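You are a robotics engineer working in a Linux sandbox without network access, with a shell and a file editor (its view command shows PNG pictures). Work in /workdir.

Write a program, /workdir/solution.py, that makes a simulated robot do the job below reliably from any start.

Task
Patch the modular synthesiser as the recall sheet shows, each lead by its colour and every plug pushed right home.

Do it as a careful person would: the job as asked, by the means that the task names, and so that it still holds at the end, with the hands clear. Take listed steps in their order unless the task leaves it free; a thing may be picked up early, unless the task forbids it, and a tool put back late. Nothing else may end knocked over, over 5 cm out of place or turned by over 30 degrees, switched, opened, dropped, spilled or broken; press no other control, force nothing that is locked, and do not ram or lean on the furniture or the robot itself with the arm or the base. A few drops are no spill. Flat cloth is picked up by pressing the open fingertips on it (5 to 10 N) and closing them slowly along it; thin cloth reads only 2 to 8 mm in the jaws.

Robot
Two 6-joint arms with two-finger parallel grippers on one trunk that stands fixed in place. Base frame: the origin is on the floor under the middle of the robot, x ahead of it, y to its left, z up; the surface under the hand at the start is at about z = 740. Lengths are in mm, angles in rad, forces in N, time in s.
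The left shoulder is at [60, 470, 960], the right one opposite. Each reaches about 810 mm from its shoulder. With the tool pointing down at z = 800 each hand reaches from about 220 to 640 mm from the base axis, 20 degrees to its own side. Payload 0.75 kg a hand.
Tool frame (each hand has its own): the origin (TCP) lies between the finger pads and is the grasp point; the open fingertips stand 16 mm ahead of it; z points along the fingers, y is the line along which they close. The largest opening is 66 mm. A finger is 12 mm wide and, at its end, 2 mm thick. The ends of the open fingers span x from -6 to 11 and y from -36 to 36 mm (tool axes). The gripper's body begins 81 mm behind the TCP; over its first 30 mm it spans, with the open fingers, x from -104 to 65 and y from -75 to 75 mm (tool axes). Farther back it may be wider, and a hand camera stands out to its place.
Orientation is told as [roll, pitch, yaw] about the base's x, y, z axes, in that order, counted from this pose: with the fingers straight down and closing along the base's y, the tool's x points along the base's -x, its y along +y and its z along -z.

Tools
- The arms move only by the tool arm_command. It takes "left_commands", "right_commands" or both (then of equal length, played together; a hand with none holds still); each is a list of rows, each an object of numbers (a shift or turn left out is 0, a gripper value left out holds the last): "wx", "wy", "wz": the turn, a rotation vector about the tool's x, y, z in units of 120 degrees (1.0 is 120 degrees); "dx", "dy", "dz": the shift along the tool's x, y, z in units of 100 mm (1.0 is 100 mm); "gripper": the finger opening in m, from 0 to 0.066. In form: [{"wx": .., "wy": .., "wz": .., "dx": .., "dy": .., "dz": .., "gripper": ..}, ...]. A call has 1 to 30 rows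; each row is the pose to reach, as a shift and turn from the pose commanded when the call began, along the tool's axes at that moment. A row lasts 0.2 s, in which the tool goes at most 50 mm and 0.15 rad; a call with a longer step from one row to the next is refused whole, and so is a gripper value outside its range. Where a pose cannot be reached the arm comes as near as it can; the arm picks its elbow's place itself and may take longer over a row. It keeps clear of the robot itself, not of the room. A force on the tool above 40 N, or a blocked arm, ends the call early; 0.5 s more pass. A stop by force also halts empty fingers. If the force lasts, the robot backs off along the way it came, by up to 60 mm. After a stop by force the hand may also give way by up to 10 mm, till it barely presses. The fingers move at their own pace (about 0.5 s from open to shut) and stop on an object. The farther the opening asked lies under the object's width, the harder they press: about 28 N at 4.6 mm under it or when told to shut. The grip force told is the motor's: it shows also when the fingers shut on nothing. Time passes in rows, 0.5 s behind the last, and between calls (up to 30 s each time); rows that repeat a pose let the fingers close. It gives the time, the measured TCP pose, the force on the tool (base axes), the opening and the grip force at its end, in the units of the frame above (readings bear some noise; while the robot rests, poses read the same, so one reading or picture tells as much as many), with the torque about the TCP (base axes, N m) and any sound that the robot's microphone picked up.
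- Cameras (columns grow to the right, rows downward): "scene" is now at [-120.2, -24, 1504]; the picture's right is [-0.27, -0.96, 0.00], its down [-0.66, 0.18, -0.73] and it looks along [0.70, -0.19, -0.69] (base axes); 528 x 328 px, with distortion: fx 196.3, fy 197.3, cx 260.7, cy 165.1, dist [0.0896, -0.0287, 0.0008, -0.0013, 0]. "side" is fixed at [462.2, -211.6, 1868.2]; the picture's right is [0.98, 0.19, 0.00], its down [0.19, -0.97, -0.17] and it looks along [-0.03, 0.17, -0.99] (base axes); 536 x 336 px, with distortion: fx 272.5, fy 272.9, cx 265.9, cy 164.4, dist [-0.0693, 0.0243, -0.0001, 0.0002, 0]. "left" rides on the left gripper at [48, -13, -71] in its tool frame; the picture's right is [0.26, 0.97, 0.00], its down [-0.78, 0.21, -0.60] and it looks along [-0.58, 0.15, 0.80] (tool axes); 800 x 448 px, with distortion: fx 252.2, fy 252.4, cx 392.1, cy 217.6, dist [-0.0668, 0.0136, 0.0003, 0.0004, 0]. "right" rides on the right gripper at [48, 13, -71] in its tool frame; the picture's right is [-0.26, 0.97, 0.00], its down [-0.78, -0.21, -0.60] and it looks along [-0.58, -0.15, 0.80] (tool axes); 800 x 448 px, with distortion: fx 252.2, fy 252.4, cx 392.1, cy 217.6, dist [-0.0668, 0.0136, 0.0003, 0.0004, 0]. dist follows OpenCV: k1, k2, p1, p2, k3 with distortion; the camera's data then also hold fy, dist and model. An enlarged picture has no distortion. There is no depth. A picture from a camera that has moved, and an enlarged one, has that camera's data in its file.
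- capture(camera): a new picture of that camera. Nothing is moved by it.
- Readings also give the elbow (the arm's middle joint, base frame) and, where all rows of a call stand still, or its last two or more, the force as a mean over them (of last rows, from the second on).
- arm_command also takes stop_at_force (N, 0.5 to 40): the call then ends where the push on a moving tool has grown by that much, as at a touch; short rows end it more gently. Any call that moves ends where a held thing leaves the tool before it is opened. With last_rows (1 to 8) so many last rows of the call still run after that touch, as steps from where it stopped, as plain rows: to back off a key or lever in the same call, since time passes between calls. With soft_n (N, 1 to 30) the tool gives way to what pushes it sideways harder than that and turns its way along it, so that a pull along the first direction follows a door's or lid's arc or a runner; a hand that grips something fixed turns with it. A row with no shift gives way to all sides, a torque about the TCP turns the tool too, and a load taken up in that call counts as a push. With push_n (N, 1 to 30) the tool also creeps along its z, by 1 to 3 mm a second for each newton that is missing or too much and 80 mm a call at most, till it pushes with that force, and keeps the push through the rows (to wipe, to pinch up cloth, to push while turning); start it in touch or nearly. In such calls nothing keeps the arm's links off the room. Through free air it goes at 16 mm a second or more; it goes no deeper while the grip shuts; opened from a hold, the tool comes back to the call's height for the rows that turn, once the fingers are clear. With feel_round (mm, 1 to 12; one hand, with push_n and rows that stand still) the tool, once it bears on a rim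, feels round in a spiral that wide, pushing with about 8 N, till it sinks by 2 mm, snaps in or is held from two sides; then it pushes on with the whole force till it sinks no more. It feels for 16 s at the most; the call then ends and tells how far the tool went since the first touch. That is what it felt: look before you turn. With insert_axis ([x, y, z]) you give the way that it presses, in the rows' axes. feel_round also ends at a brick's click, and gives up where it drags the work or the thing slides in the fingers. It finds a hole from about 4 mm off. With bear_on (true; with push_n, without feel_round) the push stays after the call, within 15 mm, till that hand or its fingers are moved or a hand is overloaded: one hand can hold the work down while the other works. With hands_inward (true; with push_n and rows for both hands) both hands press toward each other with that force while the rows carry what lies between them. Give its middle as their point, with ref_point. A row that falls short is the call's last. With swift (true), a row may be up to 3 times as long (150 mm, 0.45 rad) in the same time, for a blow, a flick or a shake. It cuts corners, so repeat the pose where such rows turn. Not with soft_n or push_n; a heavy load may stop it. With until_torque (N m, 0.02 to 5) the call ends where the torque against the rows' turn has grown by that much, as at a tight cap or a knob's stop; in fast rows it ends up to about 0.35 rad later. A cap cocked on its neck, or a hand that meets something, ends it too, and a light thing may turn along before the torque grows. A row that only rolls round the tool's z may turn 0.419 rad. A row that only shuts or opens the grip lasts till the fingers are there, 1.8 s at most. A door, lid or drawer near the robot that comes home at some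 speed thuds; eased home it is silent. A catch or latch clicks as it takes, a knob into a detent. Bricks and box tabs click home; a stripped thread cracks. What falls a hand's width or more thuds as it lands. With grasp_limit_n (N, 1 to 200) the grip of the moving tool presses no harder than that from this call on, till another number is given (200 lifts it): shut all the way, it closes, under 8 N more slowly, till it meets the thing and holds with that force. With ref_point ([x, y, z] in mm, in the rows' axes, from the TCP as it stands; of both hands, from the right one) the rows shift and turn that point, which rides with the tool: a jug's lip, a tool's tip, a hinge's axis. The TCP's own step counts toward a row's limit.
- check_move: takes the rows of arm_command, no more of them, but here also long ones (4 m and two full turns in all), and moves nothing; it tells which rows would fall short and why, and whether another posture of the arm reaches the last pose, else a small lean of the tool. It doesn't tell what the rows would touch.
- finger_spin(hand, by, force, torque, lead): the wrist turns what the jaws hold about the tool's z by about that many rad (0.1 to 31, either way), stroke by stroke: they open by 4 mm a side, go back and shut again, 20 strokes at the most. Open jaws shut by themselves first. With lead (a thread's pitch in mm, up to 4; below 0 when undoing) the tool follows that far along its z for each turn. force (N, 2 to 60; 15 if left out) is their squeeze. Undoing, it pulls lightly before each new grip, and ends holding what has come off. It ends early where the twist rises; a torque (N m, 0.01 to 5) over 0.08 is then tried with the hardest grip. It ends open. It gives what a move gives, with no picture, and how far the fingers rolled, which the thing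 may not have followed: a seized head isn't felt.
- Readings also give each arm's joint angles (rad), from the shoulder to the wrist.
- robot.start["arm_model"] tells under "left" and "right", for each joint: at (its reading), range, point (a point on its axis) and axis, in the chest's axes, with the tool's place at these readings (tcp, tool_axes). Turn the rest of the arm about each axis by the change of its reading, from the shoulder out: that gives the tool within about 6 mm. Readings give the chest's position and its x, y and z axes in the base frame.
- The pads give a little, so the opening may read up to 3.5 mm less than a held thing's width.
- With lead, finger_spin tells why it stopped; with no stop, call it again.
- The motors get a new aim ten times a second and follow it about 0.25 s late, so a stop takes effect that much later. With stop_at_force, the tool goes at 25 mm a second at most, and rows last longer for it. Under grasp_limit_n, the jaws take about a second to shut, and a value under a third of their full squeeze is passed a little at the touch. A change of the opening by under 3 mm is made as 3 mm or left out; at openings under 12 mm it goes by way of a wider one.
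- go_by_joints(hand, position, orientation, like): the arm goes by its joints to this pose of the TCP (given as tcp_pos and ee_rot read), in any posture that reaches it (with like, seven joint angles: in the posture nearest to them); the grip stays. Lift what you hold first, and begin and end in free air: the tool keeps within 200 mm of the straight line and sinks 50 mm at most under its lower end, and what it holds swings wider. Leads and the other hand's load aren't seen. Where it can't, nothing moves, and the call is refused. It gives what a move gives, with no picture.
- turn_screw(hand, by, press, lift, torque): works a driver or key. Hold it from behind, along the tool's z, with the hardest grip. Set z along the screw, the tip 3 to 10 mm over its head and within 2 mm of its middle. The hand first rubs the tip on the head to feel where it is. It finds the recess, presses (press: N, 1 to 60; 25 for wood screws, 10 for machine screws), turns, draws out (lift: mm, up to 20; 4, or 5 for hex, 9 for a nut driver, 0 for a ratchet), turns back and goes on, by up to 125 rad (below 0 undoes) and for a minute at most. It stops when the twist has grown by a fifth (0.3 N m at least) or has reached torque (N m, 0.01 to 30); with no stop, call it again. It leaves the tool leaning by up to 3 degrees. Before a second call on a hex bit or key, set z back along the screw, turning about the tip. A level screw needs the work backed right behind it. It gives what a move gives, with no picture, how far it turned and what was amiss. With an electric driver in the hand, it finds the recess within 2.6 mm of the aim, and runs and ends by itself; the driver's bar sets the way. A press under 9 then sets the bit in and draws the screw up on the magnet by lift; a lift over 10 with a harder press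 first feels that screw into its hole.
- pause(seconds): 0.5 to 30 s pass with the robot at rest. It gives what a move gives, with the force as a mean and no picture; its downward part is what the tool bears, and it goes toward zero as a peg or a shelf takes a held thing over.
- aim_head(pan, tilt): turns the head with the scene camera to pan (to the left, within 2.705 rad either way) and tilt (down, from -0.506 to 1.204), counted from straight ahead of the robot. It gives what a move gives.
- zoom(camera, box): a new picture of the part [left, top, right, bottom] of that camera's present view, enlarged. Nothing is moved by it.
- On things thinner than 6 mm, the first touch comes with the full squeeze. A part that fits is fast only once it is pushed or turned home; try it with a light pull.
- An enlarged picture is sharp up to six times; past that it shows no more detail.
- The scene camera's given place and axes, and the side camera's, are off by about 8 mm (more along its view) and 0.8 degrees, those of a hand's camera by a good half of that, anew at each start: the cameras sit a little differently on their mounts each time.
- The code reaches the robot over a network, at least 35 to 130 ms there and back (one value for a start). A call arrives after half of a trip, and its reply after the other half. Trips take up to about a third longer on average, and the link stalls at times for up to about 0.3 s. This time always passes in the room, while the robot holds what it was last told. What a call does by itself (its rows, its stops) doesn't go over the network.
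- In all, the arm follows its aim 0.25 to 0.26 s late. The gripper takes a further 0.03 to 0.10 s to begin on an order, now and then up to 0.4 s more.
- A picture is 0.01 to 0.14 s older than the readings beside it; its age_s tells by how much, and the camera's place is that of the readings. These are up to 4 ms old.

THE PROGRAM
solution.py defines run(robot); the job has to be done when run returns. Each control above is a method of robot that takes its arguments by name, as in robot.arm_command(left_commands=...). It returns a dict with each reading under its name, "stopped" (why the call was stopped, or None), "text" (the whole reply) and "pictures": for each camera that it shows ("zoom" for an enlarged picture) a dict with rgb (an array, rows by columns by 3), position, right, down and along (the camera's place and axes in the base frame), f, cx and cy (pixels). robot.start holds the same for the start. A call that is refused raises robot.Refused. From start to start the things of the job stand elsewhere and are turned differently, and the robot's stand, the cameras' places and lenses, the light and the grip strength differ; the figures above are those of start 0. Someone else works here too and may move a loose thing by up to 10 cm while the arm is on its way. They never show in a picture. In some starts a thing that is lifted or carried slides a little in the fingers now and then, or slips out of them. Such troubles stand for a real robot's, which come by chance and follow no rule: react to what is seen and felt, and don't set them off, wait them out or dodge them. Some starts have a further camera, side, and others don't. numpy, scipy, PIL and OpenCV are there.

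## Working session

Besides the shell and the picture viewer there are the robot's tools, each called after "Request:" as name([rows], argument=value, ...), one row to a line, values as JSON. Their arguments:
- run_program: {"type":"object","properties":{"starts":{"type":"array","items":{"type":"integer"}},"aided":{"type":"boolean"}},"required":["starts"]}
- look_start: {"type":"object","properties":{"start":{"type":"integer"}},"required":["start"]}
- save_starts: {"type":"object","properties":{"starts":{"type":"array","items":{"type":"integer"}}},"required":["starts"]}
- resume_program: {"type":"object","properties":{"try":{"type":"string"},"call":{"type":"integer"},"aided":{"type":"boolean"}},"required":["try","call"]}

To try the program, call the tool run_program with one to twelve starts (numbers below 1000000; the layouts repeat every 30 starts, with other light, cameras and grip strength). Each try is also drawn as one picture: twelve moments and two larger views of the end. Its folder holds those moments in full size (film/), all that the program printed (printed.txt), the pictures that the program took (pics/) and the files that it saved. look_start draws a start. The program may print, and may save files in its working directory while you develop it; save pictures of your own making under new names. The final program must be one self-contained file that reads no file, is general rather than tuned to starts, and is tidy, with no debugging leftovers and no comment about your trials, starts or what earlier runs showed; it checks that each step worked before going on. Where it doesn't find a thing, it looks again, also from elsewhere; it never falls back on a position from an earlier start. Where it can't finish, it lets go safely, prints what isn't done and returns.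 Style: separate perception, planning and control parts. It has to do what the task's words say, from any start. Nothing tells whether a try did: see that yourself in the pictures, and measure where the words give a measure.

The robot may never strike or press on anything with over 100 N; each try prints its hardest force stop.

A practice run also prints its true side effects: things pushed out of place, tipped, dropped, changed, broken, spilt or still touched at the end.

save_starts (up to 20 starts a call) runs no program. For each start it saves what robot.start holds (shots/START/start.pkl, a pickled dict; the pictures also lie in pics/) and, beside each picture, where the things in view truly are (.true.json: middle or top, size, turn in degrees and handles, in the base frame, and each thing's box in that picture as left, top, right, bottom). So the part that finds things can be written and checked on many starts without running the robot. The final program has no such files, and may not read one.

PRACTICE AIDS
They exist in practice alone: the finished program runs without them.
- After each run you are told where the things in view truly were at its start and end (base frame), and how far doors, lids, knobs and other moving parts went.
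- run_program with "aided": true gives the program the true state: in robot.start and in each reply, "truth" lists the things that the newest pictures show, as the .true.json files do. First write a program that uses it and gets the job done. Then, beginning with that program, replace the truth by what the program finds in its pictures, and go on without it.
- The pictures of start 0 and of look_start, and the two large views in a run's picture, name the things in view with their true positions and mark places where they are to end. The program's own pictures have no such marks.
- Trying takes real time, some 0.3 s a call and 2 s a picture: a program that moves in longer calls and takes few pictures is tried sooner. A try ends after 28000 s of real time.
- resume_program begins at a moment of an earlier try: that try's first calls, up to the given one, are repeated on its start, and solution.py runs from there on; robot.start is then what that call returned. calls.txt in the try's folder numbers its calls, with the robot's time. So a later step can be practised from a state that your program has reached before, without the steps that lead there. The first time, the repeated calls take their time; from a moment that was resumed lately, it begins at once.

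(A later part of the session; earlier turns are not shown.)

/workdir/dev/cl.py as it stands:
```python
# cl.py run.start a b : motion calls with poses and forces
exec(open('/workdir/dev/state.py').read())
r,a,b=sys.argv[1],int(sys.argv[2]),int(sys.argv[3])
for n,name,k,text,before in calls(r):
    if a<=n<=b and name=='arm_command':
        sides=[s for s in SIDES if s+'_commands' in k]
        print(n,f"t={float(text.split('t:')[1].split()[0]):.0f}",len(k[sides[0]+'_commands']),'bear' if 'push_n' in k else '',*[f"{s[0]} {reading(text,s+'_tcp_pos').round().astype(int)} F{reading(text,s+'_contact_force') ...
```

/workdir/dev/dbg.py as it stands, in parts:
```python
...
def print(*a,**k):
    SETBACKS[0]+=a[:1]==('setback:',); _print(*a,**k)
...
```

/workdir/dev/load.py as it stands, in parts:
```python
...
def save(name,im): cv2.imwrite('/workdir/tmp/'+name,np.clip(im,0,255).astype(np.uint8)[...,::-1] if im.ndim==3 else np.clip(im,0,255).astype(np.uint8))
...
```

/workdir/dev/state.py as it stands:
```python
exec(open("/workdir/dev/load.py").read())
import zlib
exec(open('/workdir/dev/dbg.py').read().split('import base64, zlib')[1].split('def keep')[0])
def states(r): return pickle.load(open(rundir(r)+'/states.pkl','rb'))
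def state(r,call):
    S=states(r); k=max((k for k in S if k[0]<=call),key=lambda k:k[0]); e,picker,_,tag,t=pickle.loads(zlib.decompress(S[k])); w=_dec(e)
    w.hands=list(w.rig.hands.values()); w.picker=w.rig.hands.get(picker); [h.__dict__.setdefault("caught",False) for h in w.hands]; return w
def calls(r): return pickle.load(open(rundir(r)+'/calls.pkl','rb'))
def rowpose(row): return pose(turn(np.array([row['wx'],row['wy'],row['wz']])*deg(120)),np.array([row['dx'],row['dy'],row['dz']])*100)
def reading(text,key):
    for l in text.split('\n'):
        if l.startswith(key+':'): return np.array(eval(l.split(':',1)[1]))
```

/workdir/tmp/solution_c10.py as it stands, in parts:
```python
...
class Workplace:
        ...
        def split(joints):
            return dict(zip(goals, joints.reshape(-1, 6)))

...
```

```bash
cd /workdir && cat src/o_hands.py
```

```text
# --------------------------------------------------------------------------------------------------
# The job: handling plugs
# --------------------------------------------------------------------------------------------------

WHOLE_PLUG = np.array([0.0, PLUG_LENGTH])
STAND_OFF, OPENING = 100.0, 36.0
PIN_GAP, BARREL_GAP = 4.9, 12.5  # what the fingers read on a plug
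PICK_SLANTS = {-90: 0.0, -75: 0.4, -105: 0.4, -60: 1.4, -48: 3.0, -120: 3.0, 90: 4.0, 70: 4.5, 51: 6.0}  # and their costs
IN_HOLE = 3.5  # a pin's tip that has sunk so deep is in the jack
MOST_ENTRIES = 8  # after so many tries a plug that does not snap home is left as deep as it goes
HOIST_Z = 1240.0  # from this height a whole lead hangs clear of the desk
SWING_PERIOD, SWING_DECAY = 1.25, 15.0  # of a hanging lead, in s
CALM = round(SWING_PERIOD / ROW_TIME)  # moves that ease over so many rows leave a hanging lead at rest


class Handler(Workplace):
    """The steps that get a plug from the desk into a jack."""

    def __init__(self, robot):
        super().__init__(robot)
        self.tried_entries, self.failed_poses = collections.defaultdict(list), collections.defaultdict(list)
        self.loose = set()  # jacks whose plugs have not been heard to snap home

    def choose(self, options, further_cost, what):
        choice = cheapest(options, further_cost)
        if choice is None:
            raise Setback(f"no posture was found to {what}")
        return choice

    def misgiving(self, hand, tool):
        """The cost of a pose for being like those in which the hand has failed with this lead."""
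        gaps = (gap_between(tool, failed) for failed in self.failed_poses[hand.side, self.lead])
        return sum(1.5 * math.exp(-(shift / 200.0) ** 2 - (angle / 0.6) ** 2) for shift, angle in gaps)

    def glide(self, hand, target, speed=120.0, gap=None):
        if not self.rig.follow({hand: hand.line_to(target)}, speed, gap):
            raise Stopped(f"the {hand.side} hand was stopped ({self.rig.reply['stopped']})")

    def glide_with_lead(self, hand, target, speed=120.0):
        """Glides with a plug; a hand that holds the lead's other one rises or sinks with it, so that no loop forms."""
        paths, other = {hand: hand.line_to(target)}, self.other(hand)
        rise = min(target[2, 3] - hand.pose[2, 3], OVER_JACK - NEAR_JACK)
        if other.held is not None and (goal := other.model.posture(shifted(other.pose, rise * UP), 0.02)) is not None:
            paths[other] = np.linspace(other.joints, goal, len(paths[hand]) + 1)[1:]
        if not self.rig.follow(paths, speed):
            raise Stopped(f"the {hand.side} hand was stopped ({self.rig.reply['stopped']})")

    def settle(self, hand, target, within=1.2):
        """Brings the hand to a pose close by, as exactly as its joints allow."""
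        for _ in range(3):
            if not self.rig.ease(hand, [target]):
                raise Stopped(f"the {hand.side} hand was stopped ({self.rig.reply['stopped']})")
            if distance(hand.pose[:3, 3], target[:3, 3]) < within:
                break

    def see(self, hand, guess, doubt):
        plug, share = find_plug(self.rig.look(hand, guess.at(WHOLE_PLUG), 10.0 + 1.2 * doubt), self.lead, guess, doubt)
        if share < GOOD_FIT:
            raise Setback(f"the {self.lead} plug is not where the {hand.side} hand looked for it")
        return plug

    def see_still(self, hand, guess, doubt):
        """A hanging plug, once it has stopped swinging."""
        for _ in range(5):
            views = []
            for _ in range(3):
                time.sleep(SWING_PERIOD / 4)
                views.append(self.rig.look(hand, guess.at(WHOLE_PLUG), 10.0 + 1.2 * doubt))
            plugs = [plug for plug, share in (find_plug(view, self.lead, guess, doubt) for view in views) if share > GOOD_FIT]
            if len(plugs) < 2:
                break
            places = np.array([plug.at(45.0) for plug in plugs])
            axis, swing = unit(sum(plug.axis for plug in plugs)), distance(places, places.mean(axis=0)).max()
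            guess, doubt = Plug(places.mean(axis=0) - 45.0 * axis, axis), 12.0 + swing
            note(f"swing {swing:.1f}")
            if swing < 3.0:
                return guess
            self.rig.pause(float(np.clip(SWING_DECAY * math.log(swing / 2.2), 3.0, 30.0)))
        raise Setback(f"the {self.lead} plug was not seen to hang still")

    def way_in(self, hand, tool, opening):
        """The least gap as the open hand comes along its fingers to a pose; minus infinity if it can't."""
        postures = [hand.model.posture(backed(tool, length), 0.1) for length in (STAND_OFF, STAND_OFF / 2, 0.0)]
        if any(joints is None for joints in postures) or np.abs(np.diff(postures, axis=0)).max() > 0.9:
            return -np.inf
        bodies = [hand.balls(joints, opening) for joints in postures]
        return min(min(self.room.clearance(balls[2 * FINGER_END:]), apart(balls, self.room.plugs)) for balls in bodies)

    def close_in(self, hand, plug, grip, hanging=False):
        """From its stand-off the open hand comes round a plug, corrected by sight, and grips it."""
        self.glide(hand, backed(realigned(hand.pose, grip, plug), 35.0))
        free = self.see(hand, plug, 4.0)
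        self.settle(hand, realigned(hand.pose, grip, free), 2.5)
        plug = self.see(hand, free, 3.0)
        receded = (plug.at(45.0) - free.at(45.0)) @ unit(hand.pose[:3, 2] * [1, 1, 0])
        if hanging and receded > 3.0:  # the back of the hand pushes the cable, so it has to lean away from that
            grip = gripped(grip_spot(grip), grip_slant(grip) + min(1.0 + receded / 2.3, 7.0))
            note(f"receded {receded:.1f}")
            self.settle(hand, realigned(hand.pose, grip, free), 2.5)
            plug = self.see(hand, free, 4.0)
        elif distance((target := realigned(hand.pose, grip, plug))[:3, 3], hand.pose[:3, 3]) > 1.5:
            self.settle(hand, target)
        self.shut_on(hand, plug, grip)

    def shut_on(self, hand, plug, grip, with_pin=True):
        """Shuts the fingers, and checks by their gap and by sight that they hold the plug as meant."""
        held, opening = plug.moved(inverse(hand.pose)), hand.gap
        self.rig.grip(hand, 0.0)
        hand.held = Plug(held.tip * [1, 0, 1], unit(held.axis * [1, 0, 1]))
        try:
            self.check_grip(hand, 1.5, with_pin)
            if not grip_is(hand.held, grip) or abs(hand.gap - (PIN_GAP if by_pin(grip) else BARREL_GAP)) > 0.15 * hand.gap:
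                raise Setback(f"the {hand.side} hand got a poor grip on the {self.lead} plug")
        except Setback:
            self.let_go(hand, opening)
            raise

    def check_grip(self, hand, doubt=0.3, with_pin=True):
        """Refines where the plug sits in the fingers, or finds it anew if it has slid; tells how well it shows."""
        if hand.gap < 2.0:
            hand.held = None
            raise Setback(f"the {hand.side} hand does not hold the {self.lead} plug")
        with_pin = with_pin and not pin_hidden(hand.held)
        view, best = self.rig.look(hand, hand.plug().at(WHOLE_PLUG), 16.0), (None, 0.0)
        LOG[-1].update(colour=self.lead, guess=(hand.plug().tip, hand.plug().axis))
        for shift, reaches in ((doubt, (3.0 * doubt, 1.5)), (4.0, (4.0, 3.0, 1.5)), (10.0, (10.0, 6.0, 3.0, 1.5))):
            plug, share = fit_plug(view, self.lead, hand.plug(), in_fingers(hand.pose, hand.held, shift, 0.025 * shift), reaches, with_pin)
            best = (plug, share) if share > best[1] + 0.07 else best
            note(f"grip#{view.n} {hand.side} {shift} {share:.2f}") if shift == doubt or best[0] is plug else None
            if best[1] > 0.9:
                break
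        if best[1] < 0.8 * GOOD_FIT:
            raise Setback(f"the {self.lead} plug does not show in the {hand.side} hand")
        hand.held = best[0].moved(inverse(hand.pose))
        LOG[-1].update(plug=(best[0].tip, best[0].axis), share=best[1])
        note(f"holds at {grip_spot(hand.held):.1f} slant {grip_slant(hand.held):.1f}", hand.held.at(grip_spot(hand.held))[1:], hand.gap)
        return best[1]

    def pick(self, hand, spots):
        """Grips a plug that lies on the desk; spots lists the choices as cost, plug and distance from its tip."""
        options = [(cost + strain(hand.model, joints) + (tool[2, 1] / 0.12) ** 2 + leaning, tool, grip, plug)
                   for cost, plug, spot in spots for slant, leaning in PICK_SLANTS.items() for grip in [desk_grip(spot, slant)]
                   for joints, tool in carries(hand.model, grip, plug, 5) if tool[2, 2] < 0 and abs(tool[2, 1]) < 0.3]
        tool, grip, plug = self.choose(options, lambda tool, *_: squeeze(self.way_in(hand, tool, 28.0), 3.0, 20.0)
                                       + self.misgiving(hand, tool), f"pick up the {self.lead} lead")
        self.travel({hand: hand.model.posture(backed(tool, STAND_OFF))}, gap=22.0 if by_pin(grip) else 28.0)
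        plug = self.see(hand, plug, 10.0)
        self.glide(hand, backed(realigned(hand.pose, grip, plug), 35.0))
        plug = self.see(hand, plug, 4.0)
        self.settle(hand, shifted(realigned(hand.pose, grip, plug), 9.0 * UP), 2.0)
        plug = self.see(hand, plug, 3.0)
        target = realigned(hand.pose, grip, plug)
        self.settle(hand, shifted(target, 0.5 * UP), 1.6)
        note("down", hand.pose[:3, 3] - target[:3, 3], hand.force)
        self.shut_on(hand, plug, grip)

    def raise_plug(self, hand, rise):
        self.glide(hand, shifted(hand.pose, rise * UP))
        self.check_grip(hand)

    def hoist_path(self, hand, anchor, lean):
        """Postures that take the hand up from a point on the desk, leaning toward its shoulder: so the arm pulls hardest."""
        azimuth, heights = bearing(hand.model, anchor), np.linspace(max(hand.pose[2, 3], 900.0), HOIST_Z, 24) - anchor[2]
        for tilt in deg([30, 40, 50, 60, 20, 70]):
            path = [hand.model.posture(pose(tool_axes(azimuth, tilt, 0.0), place), 0.05)
                    for place in anchor + np.outer(heights, UP - math.tan(lean) * heading(azimuth))]
            if all(joints is not None and self.clearance({hand: joints}) > 10.0 for joints in path):
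                note("hoist", round(np.degrees(lean)), round(np.degrees(tilt)))
                return [*np.linspace(hand.joints, path[0], 8)[1:-1], *path]
        return None

    def hoist(self, hand):
        """Draws a lead whose cable is pinched under the synthesiser out in one steady pull."""
        anchor = self.room.foot_of_case(hand.plug())
        note("anchor", anchor)
        for lean in deg([13, 20, 27]):
            if path := self.hoist_path(hand, anchor, lean):
                went_on = self.rig.follow({hand: path}, 70.0)
                note("hoisted", went_on, hand.pose[:3, 3], hand.force, hand.gap)
                if hand.gap < 2.0:
                    break
                if went_on and not hand.held_back():
                    return
        raise Stopped(f"the {self.lead} lead did not come out from under the synthesiser")

    def carry(self, hand, joints, speed=160.0):
        """Travels so gently that a dangling lead does not swing."""
        self.travel({hand: joints}, speed, easing=CALM)

    def hold_up(self, hand, places, speed=160.0):
        """Carries a held plug to the best of some places, with its cable leaving it downward if the arm allows."""
        axes = [-UP] + [unit(heading(deg(azimuth)) - UP * slope) for azimuth in range(0, 360, 30) for slope in (2.5, 1.0, 0.3, -0.2)]
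        options = [(cost + strain(hand.model, joints) + 1.0 * (1 + axis[2]) + 0.15 * distance(joints, hand.joints)
                    + wrong_side(hand.model, tool, hand.held), joints, tool)
                   for place, cost in places for axis in axes
                   for joints, tool in carries(hand.model, hand.held, Plug(place - PLUG_LENGTH * axis, axis), 20)]
        joints, _ = self.choose(options, lambda joints, tool: squeeze(self.clearance({hand: joints}), 20.0, 50.0)
                                + squeeze(min(self.cable_gaps({hand: joints})), 18.0, 40.0) + self.misgiving(hand, tool)
                                + winding(hand.model, hand.held, hand.joints, joints, [None] * 10), "hold the lead up")
        self.carry(hand, joints, speed)

    def lift(self, hand):
        """Raises a lead over the place where it lay, slowly while its other plug leaves the ground."""
        x, y, _ = hand.plug().at(PLUG_LENGTH)
        for z, speed in ((1060.0, 160.0), (1190.0, 35.0), (1300.0, 160.0)):
            self.hold_up(hand, [(np.array([min(x - 30.0, 480.0), np.clip(y, -520.0, 520.0), z]), 0.0)], speed)
            if hand.held_back():
                raise Stopped(f"something holds the {self.lead} lead back")

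    def hang(self, hand):
        """Lets the lead's other plug hang where the other hand can take it."""
        places = [(np.array([x, -hand.model.sign * y, z]), (1410.0 - z) / 60)
                  for x, y in self.rng.uniform([265.0, 30.0], [315.0, 80.0], (3, 2)) for z in (1340.0, 1380.0, 1410.0)]
        self.hold_up(hand, places)

    def take(self, hand, jack):
        """Takes the plug that hangs from the other hand, facing about as it will at the jack so as not to twist the cable."""
        def choose_tool(plug):
            holder = self.other(hand).balls()
            options = [(strain(hand.model, joints) + 0.1 * distance(joints, hand.joints) + self.misgiving(hand, tool)
                        + 0.8 * angle_between(tool[:3, 2], facing) ** 2, tool)
                       for joints, tool in carries(hand.model, PUSH_GRIP, plug, 10)]
            return self.choose(options, lambda tool: squeeze(self.way_in(hand, tool, OPENING), 5.0, 40.0) + squeeze(
                apart(hand.balls(hand.model.posture(tool)), holder), 5.0, 40.0), f"take the {self.lead} plug")[0]

        expected, facing = hanging_plug(self.other(hand).plug()), self.choose_entry(hand, jack, PUSH_GRIP)[:3, 2]
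        self.travel({hand: hand.model.posture(backed(choose_tool(expected), STAND_OFF))}, gap=OPENING)
        plug = self.see_still(hand, expected, 45.0)
        note("hangs", plug.at(45.0), plug.axis, plug.at(45.0) - expected.at(45.0))
        tool = backed(choose_tool(plug), STAND_OFF - 20.0)
        if gap_between(tool, hand.pose)[1] > 0.3 or distance(tool[:3, 3], hand.pose[:3, 3]) > 45.0:
            self.travel({hand: hand.model.posture(tool)})
            plug = self.see(hand, plug, 8.0)
        self.close_in(hand, plug, PUSH_GRIP, hanging=True)

    def hand_over(self, giver, grips):
        """Passes a plug to the other hand; the lead's other plug hangs free, or is seated."""
        taker, seated, options = self.other(giver), self.seated_end(), []
        onward = self.onward_posture(taker, grips[0], self.room.jacks_of(self.lead))
        self.rest(taker)
        for _ in range(260):
            axis = unit(self.rng.normal(size=3) + [-0.8, 0.0, 0.0])
            if seated is None:
< truncated lines 244-280 >
..._in(taker, self.see(taker, giver.plug(), 5.0), grip)
        self.let_go(giver)
        self.check_grip(taker)
        self.rest(giver)

    def let_go(self, hand, opening=OPENING, length=60.0):
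        """Opens the fingers, and draws them back as far as there is room."""
        self.rig.grip(hand, opening, rows=1)
        hand.held = None
        least = min(self.clearance({hand: hand.joints}) - 3.0, 3.0)
        for goal in (backed(hand.pose, share * length) for share in (1.0, 0.7, 0.4)):
            if (path := hand.model.line(hand.joints, goal)) and self.clearance({hand: path[-1]}) > least:
                if not self.move({hand: path}):
                    self.glide(hand, goal)
                break

    def lay_down(self, hand):
        """Lowers a lead that dangles from the hand onto the desk beside the synthesiser."""
        y = np.clip(self.room.panel[1, 3] - hand.model.sign * 330.0, -520.0, 420.0)
        for x, z in ((480.0, 1200.0), (430.0, 1000.0), (360.0, 860.0), (340.0, 790.0)):
            postures = [hand.model.posture(pose(tool_axes(0.0, tilt, 0.0), [x, y, z])) for tilt in (0.0, 0.4, 0.8, 1.2)]
            options = [(number, joints) for number, joints in enumerate(postures) if joints is not None]
            self.carry(hand, *self.choose(options, lambda joints: squeeze(self.clearance({hand: joints}), 5.0, 10.0),
                                          "lay the lead down"))

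    def onward_posture(self, hand, held, taken):
        """Where a hand would next bring a plug over the panel, once these jacks of the lead are taken; None if it would not."""
        jacks = set(self.patch[self.lead]).difference(taken)
        if len(jacks) == 1 and fit_to_push(held) and any(entries(hand.model, self.room, *jacks, held)):
            return hand.model.posture(raised(self.choose_entry(hand, *jacks, held), OVER_JACK))
        return None

    def wait_posture(self, hand, inserter, jack, home):
        """Where a hand keeps its plug, with the cable nearly straight, as the other brings the lead's other plug over a jack."""
        above, seated = inserter.model.posture(raised(home, OVER_JACK)), self.room.plug_in(jack)
        tools = [inserter.model.true_pose(joints) for joints in np.linspace(inserter.joints, above, 10)]
        coming = [inserter.held.moved(tool) for tool in tools]
        bodies = [inserter.balls(inserter.model.posture(tool)) for tool in (raised(home, OVER_JACK), withdrawn(home), home)]
        options, onward, sink = [], self.onward_posture(hand, hand.held, [jack]), (NEAR_JACK - OVER_JACK) * UP
        for _ in range(600):
            way = unit(self.rng.uniform([-0.5, -1.0, 0.15], [0.7, 1.0, 1.0]))
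            axis = unit(self.rng.random() * hand.plug().axis - self.rng.random() * way + 0.3 * self.rng.normal(size=3))
            end = seated.at(PLUG_LENGTH) + self.rng.uniform(240.0, 320.0) * way
            plug = Plug(end - PLUG_LENGTH * axis, axis)
            cost = (squeeze(slack(plug, seated), 10.0, 40.0) + (looseness(Plug(plug.tip - sink, axis), coming[-1]) / 25.0) ** 2
                    + (min((end - seated.tip) @ unit(home[:3, 2] * [1, 1, 0]) - 40.0, 0.0) / 60.0) ** 2
                    + 0.5 * (1.0 + axis @ unit(end - seated.at(PLUG_LENGTH + 100.0))))
            if cost < 3.0:
                options += [(cost + max(strain(hand.model, low), strain(hand.model, high)) + 0.3 * distance(high, hand.joints), high, low)
                            for low, tool in carries(hand.model, hand.held, plug, 20)
                            if (high := hand.model.posture(shifted(tool, -sink))) is not None]

        def crush(high, low):
            stages = list(zip((high, low, low), (coming[-1], seated, seated), bodies))
            gap = min(min(self.room.clearance(hand.balls(joints)), apart(hand.balls(joints), body)) for joints, _, body in stages)
            cable = min(apart(cable_balls(hand.plug(joints), plug)[2:-4], np.vstack([hand.balls(joints), body]))
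                        for joints, plug, body in stages)
            going = [hand.plug(joints) for joints in np.linspace(hand.joints, high, 10)]
            return (squeeze(gap, 20.0, 70.0) + 20 * squeeze(cable, -100.0, 15.0)
                    + (max(overreach(tool, inserter.held, plug) for tool, plug in zip(tools, going)) / 30.0) ** 2
                    + winding(inserter.model, inserter.held, inserter.joints, above, going)
                    + winding(hand.model, hand.held, hand.joints, high, coming)
                    + winding(hand.model, hand.held, low, low if onward is None else onward, [seated] * 14))

        return self.choose(options, crush, "hold the lead's other end")[0]

    def choose_entry(self, hand, jack, held):
        """The tool pose in which the hand holds a plug seated in this jack."""
        def wound(tool):
            goal = hand.model.posture(raised(tool, OVER_JACK))
            start = hand.joints if held is hand.held else goal
            return sum(winding(hand.model, held, start, goal, [mate] * 14) + draping(tool, mate)
                       for mate in map(self.room.plug_in, set(self.room.jacks_of(self.lead)) - {jack}))

        others = self.room.seated_balls(set(self.room.seated) - {jack})
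        options = [(cost + crowding(apart(balls, others)) + brushing(apart(balls, self.room.cables))
                    + sum(angle_between(tool[:3, 2], tried) < 0.3 for tried in self.tried_entries[hand.side, jack]), tool)
                   for tool, cost, balls in entries(hand.model, self.room, jack, held)]
        return self.choose(options, wound, f"reach {JACK_NAMES[jack]}")[0]

    def see_jack(self, hand, jack):
        """The mouth of a jack, from its ring or, if a cable hides that, from the markings round it."""
        for _ in range(2):
            mouth, share = fit_jack(self.rig.look(hand, self.room.jack(jack)[None], 30.0), self.room.panel, jack)
            note(f"jack {share:.2f}", mouth - self.room.jack(jack))
            if share > 0.4 and distance(mouth, self.room.jack(jack)) < 8.0:
                return mouth
            if (panel := self.check_panel(hand, 6.0)) is not None:
                return apply(panel, JACKS[jack])
            self.glide(hand, shifted(hand.pose, 12.0 * UP))
        raise Setback(f"{JACK_NAMES[jack]} does not show where it should")

    def insert(self, hand, jack):
        """Pushes the held plug home in a jack; the lead's other plug is seated, or in the other hand."""
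        home = self.choose_entry(hand, jack, hand.held)
        note("azimuth", round(np.degrees(np.arctan2(home[1, 2], home[0, 2]))), hand.model.posture(home))
        other, goals = self.other(hand), {hand: hand.model.posture(raised(home, OVER_JACK))}
        if other.held is None:
            self.rest(other)
        else:
            goals[other] = self.wait_posture(other, hand, jack, home)
        self.travel(goals, 160.0)
        for holder in goals:
            self.check_grip(holder)
        self.check_panel(hand)
        if not fit_to_push(hand.held):
            raise Setback(f"the {self.lead} plug has slid in the fingers")
        self.tried_entries[hand.side, jack].append(home[:3, 2])
        try:
            self.glide_with_lead(hand, realigned(home, hand.held, Plug(self.room.jack(jack) + NEAR_JACK * UP, UP)))
            mouth = self.see_jack(hand, jack)
            self.check_grip(hand, with_pin=False)
            if self.tries(jack) > 1:
                self.sidestep(hand, mouth, self.tries(jack))
            self.find_hole(hand, mouth)
            snapped = self.press(hand, mouth)
            if not snapped and (self.tries(jack) < MOST_ENTRIES or hand.plug().tip[2] > mouth[2] - PIN_LENGTH / 2):
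                raise Setback(f"the {self.lead} plug did not go home in {JACK_NAMES[jack]}")
        except Setback:
            if hand.held is not None:
                self.draw_out(hand, jack)
            raise
        self.note_seated(jack, snapped)
        self.withdraw(hand)

    def tries(self, jack):
        return sum(len(self.tried_entries[side, jack]) for side in SIDES)

    def sidestep(self, hand, mouth, number):
        """Brings the pin down beside its jack and sweeps it across, since a cable close by gets caught under the barrel."""
        def gap(tool):
            return apart(hand.balls(hand.line_to(tool)[-1]), self.room.plugs)

        for beyond, angle in itertools.product((18.0, 0.0), 2.4 * (number + np.arange(5))):
            stops = [realigned(hand.pose, hand.held, Plug(mouth + aside * heading(angle) + height * UP, UP))
                     for aside, height in ((0.0, 45.0), (14.0, 45.0), (14.0, 4.0), (-beyond, 4.0), (0.0, 4.0))]
            if min(map(gap, stops[2:4])) >= min(gap(stops[4]), 2.0):
                note("sidestep", heading(angle), beyond)
                self.rig.ease(hand, stops)
                return

    def note_seated(self, jack, snapped):
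        self.room.set_seated(jack, self.lead)
        self.loose = self.loose - {jack} if snapped else self.loose | {jack}

    def withdraw(self, hand):
        """Eases off a plug in a jack, lets go of it, and leaves the panel straight upward."""
        if hand.held is not None:
            self.rig.bear(hand, -UP, 1, 12)
        goal = withdrawn(hand.pose)
        self.let_go(hand, 24.0, 45.0)
        self.move({hand: hand.line_to(goal)})

    def slip_out(self, hand, azimuth):
        """Draws the hand out of a cable's loop toward an azimuth, with its trailing side tipped down."""
        way = heading(azimuth)
        for dip, length, rise in itertools.product(deg([45, 25, 0]), (150.0, 100.0), (20.0, 60.0)):
            goal = pose(turn(dip * np.cross(way, UP)) @ hand.pose[:3, :3], hand.pose[:3, 3] + length * way + rise * UP)
            least = min(self.clearance({hand: hand.joints}) - 2.0, 4.0)
            if (path := hand.model.line(hand.joints, goal)) and min(self.clearance({hand: joints}) for joints in path) > least:
                note("slip", round(np.degrees(azimuth)), round(np.degrees(dip)), length, rise)
                self.move({hand: path})
                return
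        raise Setback(f"the {hand.side} hand has no room to slip out")

    def grasp_seated(self, hand, jack):
        """Takes hold of the plug that stands in a jack."""
        home = self.choose_entry(hand, jack, PUSH_GRIP)
        self.rest(self.other(hand))
        self.travel({hand: hand.model.posture(withdrawn(home))}, gap=24.0)
        self.check_panel(hand)
        try:
            self.glide(hand, backed(home, 45.0))
            plug = self.see_standing(hand, self.lead, self.room.jack(jack))
            if plug is None:
                self.check_panel(hand, 3.0)
                if self.looks_empty(hand, jack):
                    self.room.set_seated(jack, None)
                raise Setback(f"the {self.lead} plug does not show in {JACK_NAMES[jack]}")
            self.settle(hand, realigned(home, PUSH_GRIP, Plug(plug.at(BARREL_SPOT) - BARREL_SPOT * UP, UP)))
            self.shut_on(hand, plug, PUSH_GRIP, False)
        except Setback:
            self.tried_entries[hand.side, jack].append(home[:3, 2])
            self.withdraw(hand)
            raise

    def looks_empty(self, hand, jack):
        mouth, share = fit_jack(self.rig.look(hand, self.room.jack(jack)[None], 30.0), self.room.panel, jack)
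        note(f"empty? {share:.2f}", mouth - self.room.jack(jack))
        return share > 0.5 and distance(mouth, self.room.jack(jack)) < 6.0

    def see_standing(self, hand, colour, mouth):
        return standing_plug(self.rig.look(hand, mouth + np.outer([0.0, 70.0], UP), 12.0), colour, mouth)

    def unplug(self, hand, jack):
        """Pulls a plug; unless the lead's other one is seated, raises it till that hangs free."""
        self.grasp_seated(hand, jack)
        self.draw_out(hand, jack)
        self.check_grip(hand)
        if not self.seated_end():
            self.lift(hand)

    def reseat(self, hand, jack):
        """Pushes home a plug that stands proud in its jack."""
        self.grasp_seated(hand, jack)
        try:
            self.press(hand, self.room.jack(jack))
        finally:
            self.withdraw(hand)

    def find_hole(self, hand, mouth):
        """Probes lightly till the pin slips into the jack."""
        view_line, misses = unit((mouth - apply(hand.pose, hand.model.mount[:3, 3]))[:2]), []
        for _ in range(8):
            hover = realigned(hand.pose, hand.held, Plug(mouth + next_probe(misses, view_line) + 2.5 * UP, UP))
            self.settle(hand, hover, 1.3)
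            offset, tips = hand.offset(), []
            while len(tips) < 3 or tips[-1][2] < tips[-2][2] - 0.3:
                self.rig.ease(hand, [shifted(hover, (hand.pose[2, 3] - hover[2, 3] - 4.5) * UP)], 40.0, offset)
                tips.append(hand.plug().tip - mouth)
                note("probe", tips[-1], hand.force)
                if tips[-1][2] < -IN_HOLE:
                    return
            if tips[-1][2] < -IN_HOLE / 3:
                self.rig.bear(hand, -UP, 8, 6)
                note("deep probe", hand.plug().tip - mouth, hand.force)
                if (hand.plug().tip - mouth)[2] < -IN_HOLE:
                    return
            misses.append(tips[-1][:2])
            self.rig.ease(hand, [shifted(hand.pose, 5.0 * UP)], 40.0, offset)
        raise Setback(f"the {self.lead} plug does not find the hole")

    def press(self, hand, mouth):
        """Pushes the held plug down, harder and harder while it moves; tells whether it was heard to snap home."""
        snaps, proud = self.rig.snaps, np.inf
        for force in (8, 14, 19, 24, 29, 30, 30, 30):
            went_on = self.rig.bear(hand, -UP, force)
            before, proud = proud, hand.plug().at(PIN_LENGTH)[2] - mouth[2]
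            note(f"push {force} {proud:.1f}", hand.force, self.rig.snaps > snaps)
            stuck = (force > 10 and proud > (23.0 if force < 15 else 20.0)) or (force == 30 and before - proud < 0.7)
            if self.rig.snaps > snaps or not went_on or stuck or proud < -8.0:
                break
        return self.rig.snaps > snaps

    def draw_out(self, hand, jack):
        """Twists and pulls the held plug up out of its jack and raises it, or else leaves it there."""
        pulls = 0
        while hand.plug().tip[2] < PANEL_Z - 10.0 and pulls < 7:
            if not pulls:
                self.rig.bear(hand, -UP, 1, 12)
            pulls += 1
            self.rig.bear(hand, UP, min(2 + 6 * pulls, 30), 9, twist=0.08)
            note(f"pull {pulls}", hand.plug().tip[2] - PANEL_Z, hand.force)
        if pulls and (hand.plug().tip[2] < PANEL_Z - 10.0 or hand.gap < BARREL_GAP - 3.0):
            self.note_seated(jack, False)
            self.withdraw(hand)
            raise Setback(f"the {self.lead} plug was not drawn out of {JACK_NAMES[jack]}")
        self.room.set_seated(jack, None)
        self.glide_with_lead(hand, shifted(hand.pose, (PANEL_Z + OVER_JACK - hand.plug().tip[2]) * UP), 60.0)
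```

```bash
cd /workdir && python3 dev/cl.py 067_start227 620 900 | cut -c1-170
```

```text
Traceback (most recent call last):
  File "/workdir/dev/cl.py", line 4, in <module>
    for n,name,k,text,before in calls(r):
                                ~~~~~^^^
  File "<string>", line 8, in calls
  File "<string>", line 7, in rundir
ValueError: invalid literal for int() with base 10: '067_start227'
```

```bash
cd /workdir && cat dev/state.py; python3 dev/cl.py 67.227 620 900 | cut -c1-150 | awk '/bear|heard|stopped/' | head -90; ls runs/067_start227/pics | tail -3; ls runs/067_start227/pics | sed -n '500,520p'
```

```text
exec(open("/workdir/dev/load.py").read())
import zlib
exec(open('/workdir/dev/dbg.py').read().split('import base64, zlib')[1].split('def keep')[0])
def states(r): return pickle.load(open(rundir(r)+'/states.pkl','rb'))
def state(r,call):
    S=states(r); k=max((k for k in S if k[0]<=call),key=lambda k:k[0]); e,picker,_,tag,t=pickle.loads(zlib.decompress(S[k])); w=_dec(e)
    w.hands=list(w.rig.hands.values()); w.picker=w.rig.hands.get(picker); [h.__dict__.setdefault("caught",False) for h in w.hands]; return w
def calls(r): return pickle.load(open(rundir(r)+'/calls.pkl','rb'))
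def rowpose(row): return pose(turn(np.array([row['wx'],row['wy'],row['wz']])*deg(120)),np.array([row['dx'],row['dy'],row['dz']])*100)
def reading(text,key):
    for l in text.split('\n'):
        if l.startswith(key+':'): return np.array(eval(l.split(':',1)[1]))
998_zoom.png
999_right.json
999_right.png
1352_zoom.png
1353_zoom.json
1353_zoom.png
1354_zoom.json
1354_zoom.png
1355_zoom.json
1355_zoom.png
1356_zoom.json
1356_zoom.png
1357_zoom.json
1357_zoom.png
1358_zoom.json
1358_zoom.png
1359_zoom.json
1359_zoom.png
1360_zoom.json
1360_zoom.png
1361_zoom.json
1361_zoom.png
1362_zoom.json
1362_zoom.pngTraceback (most recent call last):
  File "/workdir/dev/cl.py", line 4, in <module>
    for n,name,k,text,before in calls(r):
                                ~~~~~^^^
  File "<string>", line 8, in calls
FileNotFoundError: [Errno 2] No such file or directory: '/workdir/runs/067_start227/calls.pkl'
```

```bash
cd /workdir && sed -n '640,700p' runs/067_start227/calls.txt | cut -c1-200; cat runs/067_start227/pics/999_right.json | head -40; ls runs/067_start227/pics | grep png | sed 's/_/ /' | sort -n | tail -3; cat src/m_rig.py
```

```text
640 1263.2 s zoom
641 1263.3 s zoom
642 1263.8 s capture
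643 1264.4 s zoom
644 1265.8 s arm_command
645 1267.0 s arm_command
646 1268.2 s arm_command
647 1269.5 s arm_command
648 1270.7 s arm_command
649 1272.0 s arm_command
650 1273.6 s arm_command
651 1274.8 s arm_command
652 1276.3 s arm_command
653 1277.7 s arm_command
654 1279.3 s arm_command
655 1280.8 s arm_command
656 1282.0 s arm_command
657 1283.8 s arm_command
658 1285.1 s arm_command
659 1286.5 s arm_command
660 1287.7 s arm_command
661 1289.0 s arm_command
662 1290.6 s arm_command
663 1291.9 s arm_command
664 1293.5 s arm_command
665 1294.7 s arm_command
666 1296.0 s arm_command
667 1297.2 s arm_command
668 1298.4 s arm_command
669 1301.1 s arm_command
670 1303.7 s arm_command
671 1306.3 s arm_command
672 1309.0 s arm_command
673 1311.6 s arm_command
674 1314.3 s arm_command
675 1317.3 s arm_command
676 1319.8 s arm_command
677 1322.2 s arm_command
678 1324.7 s arm_command
679 1326.2 s arm_command
680 1328.2 s arm_command
681 1331.2 s arm_command
682 1332.2 s arm_command
683 1335.3 s arm_command
684 1340.5 s arm_command
685 1340.6 s zoom
686 1341.6 s arm_command
687 1344.8 s arm_command
688 1348.3 s arm_command
689 1348.4 s zoom
690 1353.5 s arm_command
691 1353.7 s zoom
692 1354.0 s zoom
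693 1354.6 s capture
694 1355.3 s zoom
695 1355.6 s zoom
696 1358.9 s arm_command
697 1359.0 s zoom
698 1359.4 s zoom
699 1360.1 s capture
700 1362.7 s arm_command
{"position": [233.6, 14.1, 955.0], "right": [0.8146, 0.5519, 0.1781], "down": [-0.1425, -0.1071, 0.984], "along": [0.5621, -0.827, -0.0087], "f": 252.2, "cx": 392.1, "cy": 217.6, "fy": 252.4, "dist": [-0.0668, 0.0136, 0.0003, 0.0004, 0], "model": "radial", "age_s": 0.106}1401 zoom.png
1402 zoom.png
1403 zoom.png
# --------------------------------------------------------------------------------------------------
# Control: the hands
# --------------------------------------------------------------------------------------------------

ROW_TIME, ROW_SHIFT, ROW_TURN, ROW_JOINT, MOST_ROWS = 0.2, 44.0, 0.135, 0.2, 30
TUG = 8.0  # in N; a careful move ends where the force has grown so much
FRICTION_BAND = np.array([4.5, 12.5, 7.0, 4.0, 3.0, 4.0]) / 1000  # how far a joint trails its aim, either way


class Setback(Exception):
    """A step did not work; the job goes on from what is seen next."""


class Stopped(Setback):
    """Something held an arm back on its way, or took what it held."""


@contextlib.contextmanager
def attempt():
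    """Runs a step that may fail without ending the job."""
    try:
        yield
    except Setback as setback:
        print("setback:", setback)


class Hand:
    """The latest readings of one arm, and the joint angles that its motors aim at."""

    def __init__(self, side, start):
        self.side = side
        self.model = ArmModel(side, start)
        self.take(start)
        self.forget_aim()
        self.held = None
        self.caught = False  # whether it has felt a tug since it was last at rest
        self.tint = np.ones(3, np.float32)

    def take(self, reply):
        self.joints = np.delete(np.array(reply[f"{self.side}_joint angles"], float), 2)
        self.read = told_pose(reply, self.side)
        self.gap = reply[f"{self.side}_finger_gap"]
        self.force = np.array(reply.get(f"{self.side}_mean force") or reply[f"{self.side}_contact_force"], float)

    @property
    def pose(self):
        return self.read @ inverse(self.model.read_pose(self.joints)) @ self.model.true_pose(self.joints)

    def plug(self, joints=None):
        """Where the held plug is, now or in another posture."""
        return self.held.moved(self.pose if joints is None else self.model.true_pose(joints))

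    def held_back(self, limit=14.0):
        """Whether more pulls on the hand than its joints' friction and a lead's weight account for."""
        return np.linalg.norm(self.force) > limit

    def sag(self, joints):
        """How far the arm's weight takes its joints from their aim."""
        elbow, wrist, tool = self.model.chain(joints)
        out = [(point - self.model.shoulder) @ heading(self.model.sign * joints[0]) for point in (elbow, wrist, tool[:3, 3])]
        return np.array([0.0, 2e-5 * (out[1] + out[2]), 1.3e-5 * (out[1] + out[2] - 2 * out[0]), 0.0, 0.003, 0.0])

    def offset(self):
        """How far the joints rest from their aim, friction aside."""
        return self.joints - self.aim - self.trail

    def aims_along(self, path, offset=None):
        """The aims that draw the joints along a path against their weight and friction."""
        aims, trail, last = [], self.trail, self.joints
        for joints in path:
            trail = np.clip(trail - 20.0 * np.sign(joints - last) * np.maximum(np.abs(joints - last) - 0.0006, 0.0),
                            -FRICTION_BAND, FRICTION_BAND)
            aims.append(joints - trail - (self.sag(joints) if offset is None else offset))
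            last = joints
        return aims

    def aim_at(self, aim):
        self.trail = np.clip(self.trail - (aim - self.aim), -FRICTION_BAND, FRICTION_BAND)
        self.aim = aim

    def forget_aim(self):
        """Takes it that the joints rest where their weight alone leaves them."""
        self.aim, self.trail = self.joints - self.sag(self.joints), np.zeros(6)

    def step_to(self, aim):
        return inverse(self.model.read_pose(self.aim)) @ self.model.read_pose(aim)

    def line_to(self, target):
        """The postures along a straight line from here to a true pose."""
        path = self.model.line(self.joints, self.model.true_pose(self.joints) @ inverse(self.pose) @ target)
        if path is None:
            raise Setback(f"the {self.side} hand can't reach {target[:3, 3].round()}")
        return path

    def balls(self, joints=None, gap=None):
        return arm_balls(self.model, self.joints if joints is None else joints, self.gap if gap is None else gap,
                         NO_BALLS if self.held is None else plug_balls(self.held))


class Rig:
    """Motions of the two hands, and their cameras."""

    def __init__(self, robot):
        self.robot = robot
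        self.hands = {side: Hand(side, robot.start) for side in SIDES}
        self.head = View(robot.start["pictures"]["scene"])
        self.reply, self.snaps = robot.start, 0
        self.caution = 1  # so many times slower the arms move; it grows each time that they run into something

    def call(self, name, **arguments):
        try:
            reply = getattr(self.robot, name)(**arguments)
        except self.robot.Refused as refusal:
            raise Setback(f"{name} was refused: {refusal}") from refusal
        self.snaps += "snap" in reply["text"].partition("heard:")[2]
        if "left_tcp_pos" in reply:
            self.reply = reply
            for hand in self.hands.values():
                hand.take(reply)
        return reply

    def pause(self, seconds):
        self.call("pause", seconds=seconds)

    def look(self, hand, points=None, margin=8.0):
        """A picture from the hand's camera, enlarged round some points if they are given."""
        if points is None:
            reply = self.call("capture", camera=hand.side)
        else:
            reply = self.call("zoom", camera=hand.side, box=hand.model.lens.zoom_box(hand.pose @ hand.model.mount, points, margin))
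        view = View(next(iter(reply["pictures"].values())))
        view.rgb /= hand.tint
        view.joints, view.told_mount = hand.joints, inverse(hand.read) @ view.told
        view.camera = hand.model.true_camera(view.told, view.joints)
        hand.read = view.told @ inverse(hand.model.told_mount)
        return view

    def look_from_head(self, points, margin):
        """A picture from the scene camera, enlarged round some points."""
        return View(self.call("zoom", camera="scene", box=self.head.zoom_box(self.head.told, points, margin))["pictures"]["zoom"])

    def command(self, steps, gap=None, **options):
        """Runs each hand's list of steps (poses in its tool frame) as one call; tells whether they ran to their end."""
        rows = {f"{hand.side}_commands": [command_row(step, gap) for step in path] for hand, path in steps.items()}
        reply = self.call("arm_command", **rows, **options)
        return not reply["stopped"] and "out of reach" not in reply["text"]

    def play(self, aims, gap=None, **options):
        """Runs each hand's list of aims as one call."""
        went_on = self.command({hand: [hand.step_to(aim) for aim in path] for hand, path in aims.items()}, gap, **options)
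        for hand, path in aims.items():
            for aim in path:
                hand.aim_at(aim)
            if not went_on:
                hand.forget_aim()
        self.caution = min(self.caution + ("passed its limit" in (self.reply["stopped"] or "")), 4)
        return went_on

    def grip(self, hand, gap, rows=2):
        self.play({hand: [hand.aim] * rows}, gap)

    def bear(self, hand, direction, force, rows=10, twist=0.0):
        """Pushes the held plug along a direction with a force, giving way to the sides; it may be twisted to and fro."""
        axis, middle = hand.pose[:3, :3].T @ direction, hand.held.at(BARREL_SPOT)
        steps = [pose(place=middle) @ pose(turn(angle * axis)) @ pose(place=-middle)
                 for angle in twist * np.sin(2 * np.pi * np.minimum(np.arange(1, rows + 1) / 8, 1.0)).round(6)]
        went_on = self.command({hand: steps}, push_n=force, insert_axis=list(map(float, axis)), soft_n=2)
        hand.forget_aim()
        hand.aim_at(hand.aims_along(hand.line_to(shifted(hand.pose, 2.0 * direction)))[-1])
        return went_on

    def follow(self, paths, speed=200.0, gap=None, easing=3, **options):
        """Moves the hands together along lists of postures; tells whether they got to the end."""
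        for hand in paths:
            if np.any(np.abs(hand.joints - hand.sag(hand.joints) - hand.aim) > 3 * FRICTION_BAND):
                hand.aim = hand.joints - hand.sag(hand.joints) - hand.trail
        aims = {hand: np.array([hand.aim] + hand.aims_along(path)) for hand, path in paths.items()}
        return all(self.play(call, gap, **options) for call in timetable(aims, speed, easing, self.caution))

    def feel_along(self, paths, gap=None):
        """Follows paths slowly; if something tugs at a hand, goes back till that has eased. Tells whether they got to the end.

        The joints' friction trips the force stop too; a true tug is still there when the hand rests a little farther on.
        """
        def part(first, last, order=1):
            return {hand: path[first:last + 1][::order] for hand, path in paths.items()}

        def tugged():
            return [hand for hand in paths if hand.held_back(limits[hand])]

        paths, limits = in_short_steps(paths), {hand: max(TUG, np.linalg.norm(hand.force)) + 1.5 for hand in paths}
        reached, end, checks = 0, max(map(len, paths.values())) - 1, 0
        while reached < end and not tugged():
            if checks:
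                checks, reached = checks - 1, reached + 1
                self.follow(part(reached, reached), 60.0, gap, 2)
                note("feel", [(hand.side, hand.pose[:3, 3].round().tolist(), round(float(np.linalg.norm(hand.force)), 1)) for hand in paths])
            elif self.follow(part(reached + 1, end), 100.0, gap, 2, stop_at_force=TUG):
                reached = end
            elif "as much as was asked" in (self.reply["stopped"] or ""):
                checks, reached = 4, max(reached, np.argmin(sum(distance(path, hand.joints) for hand, path in paths.items())))
            else:
                return False
        if caught := tugged():
            note("tug", [(hand.side, hand.pose[:3, 3], hand.force) for hand in paths])
            for hand in caught:
                hand.caught = True
            self.follow(part(max(reached - 10, 0), reached, -1), 60.0)
            raise Stopped(f"something holds the {caught[0].side} hand back")
        return True

    def ease(self, hand, targets, speed=60.0, offset=None):
        """Short moves through some poses, reckoned from how far the joints rest from their aim in free air."""
        path = hand.line_to(targets[0]) + [hand.line_to(target)[-1] for target in targets[1:]]
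        aims = np.array([hand.aim] + hand.aims_along(path, hand.offset() if offset is None else offset))
        return all(self.play(call) for call in timetable({hand: aims}, speed, 2))


def command_row(step, gap):
    values = np.r_[turn_vector(step[:3, :3]) / deg(120), step[:3, 3] / 100]
    row = dict(zip(("wx", "wy", "wz", "dx", "dy", "dz"), map(float, values)))
    return row if gap is None else dict(row, gripper=gap / 1000)


def steps_needed(hand, path, shift, angle, joint):
    """Each leg of a path, counted in steps with these limits to the tool's shift and turn and to any joint's."""
    poses = [hand.model.read_pose(joints) for joints in path]
    gaps = np.array([gap_between(a, b) for a, b in zip(poses, poses[1:])])
    return np.c_[gaps / (shift, angle), np.abs(np.diff(path, axis=0)) / joint].max(axis=1)


def step_marks(paths, *limits):
    """How many steps lead to each posture of some equally long paths that are gone along together."""
    return np.r_[0.0, np.cumsum(np.max([steps_needed(hand, path, *limits) for hand, path in paths.items()], axis=0) + 1e-6)]


def in_short_steps(paths):
    """Some equally long paths, from where the hands are, in steps of a few millimetres."""
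    paths = {hand: np.vstack([hand.joints, path]) for hand, path in paths.items()}
    marks = step_marks(paths, 6.0, 0.04, 0.1)
    places = np.linspace(0.0, marks[-1], math.ceil(marks[-1]) + 1)
    return {hand: interp1d(marks, path, axis=0)(places) for hand, path in paths.items()}


def timetable(aims, speed, easing, caution=1):
    """Cuts equally long paths of aims into calls of rows; each call speeds up and slows down over so many rows."""
    marks = caution * step_marks(aims, min(speed * ROW_TIME, ROW_SHIFT), ROW_TURN, ROW_JOINT)
    calls = math.ceil(marks[-1] / (MOST_ROWS - easing))
    for first, last in itertools.pairwise(np.linspace(0.0, marks[-1], calls + 1)):
        places = np.linspace(first, last, math.ceil(last - first) + 1)[1:]
        places = np.r_[np.full(easing - 1, first), places, np.full(easing, last)]
        yield {hand: list(np.array([np.convolve(np.interp(places, marks, joint), np.ones(easing) / easing, "valid")
                                    for joint in path.T]).T) for hand, path in aims.items()}
```

```bash
cd /workdir && ls runs/067_start227/pics | grep png | sort -n | tr '\n' ' ' | cut -c1-600; echo; grep -cE "zoom|capture" runs/067_start227/calls.txt; ls runs/067_start227/pics | grep -c png;  ls runs/067_start227/pics | grep png | sort -n | awk -F_ '$1>=630 && $1<=760' | tr '\n' ' '
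```

```text
000_left.png 000_right.png 000_scene.png 000_side.png 003_right.png 007_right.png 011_right.png 015_right.png 019_right.png 022_right.png 026_right.png 031_left.png 035_left.png 039_left.png 042_left.png 046_left.png 050_left.png 053_zoom.png 055_zoom.png 058_zoom.png 060_zoom.png 064_zoom.png 067_zoom.png 071_zoom.png 073_zoom.png 075_zoom.png 080_zoom.png 082_zoom.png 088_zoom.png 090_zoom.png 093_zoom.png 095_zoom.png 097_zoom.png 103_zoom.png 106_zoom.png 110_zoom.png 112_zoom.png 114_zoom.png 115_zoom.png 117_zoom.png 119_zoom.png 127_zoom.png 132_zoom.png 134_zoom.png 137_zoom.png 138_zo

567
571
635_zoom.png 637_zoom.png 639_zoom.png 642_zoom.png 644_zoom.png 646_zoom.png 648_zoom.png 650_zoom.png 654_zoom.png 656_zoom.png 661_zoom.png 663_zoom.png 665_zoom.png 667_zoom.png 669_zoom.png 674_zoom.png 677_zoom.png 680_zoom.png 682_zoom.png 683_zoom.png 684_zoom.png 686_zoom.png 688_zoom.png 690_zoom.png 693_zoom.png 694_zoom.png 695_zoom.png 696_left.png 698_zoom.png 699_zoom.png 700_left.png 701_zoom.png 744_zoom.png 748_zoom.png 750_zoom.png 751_zoom.png 752_right.png 753_zoom.png 754_zoom.png 756_zoom.png 757_zoom.png 758_right.png 760_zoom.png 
```

```bash
cd /workdir && cat > dev/pm.py <<'E'
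# pm.py rundir cols width n n n ... : montage of the program's pictures
import sys,glob
from PIL import Image,ImageDraw
d,cols,w=sys.argv[1],int(sys.argv[2]),int(sys.argv[3])
fs=[]
for a in sys.argv[4:]:
    lo,_,hi=a.partition('-')
    for n in range(int(lo),int(hi or lo)+1): fs+=glob.glob(f'runs/{d}/pics/{n:03d}_*.png')
h=int(w*448/800); M=Image.new('RGB',(cols*w,-(-len(fs)//cols)*h))
for i,f in enumerate(fs):
    im=Image.open(f).convert('RGB').resize((w,h)); ImageDraw.Draw(im).text((3,3),f.split('/')[-1],fill=(255,255,0)); M.paste(im,(i%cols*w,i//cols*h))
M.save('tmp/pm.png'); print(len(fs),M.size)
E
python3 dev/pm.py 067_start227 3 480 694-701 744-752
```

```text
12 (1440, 1072)
```

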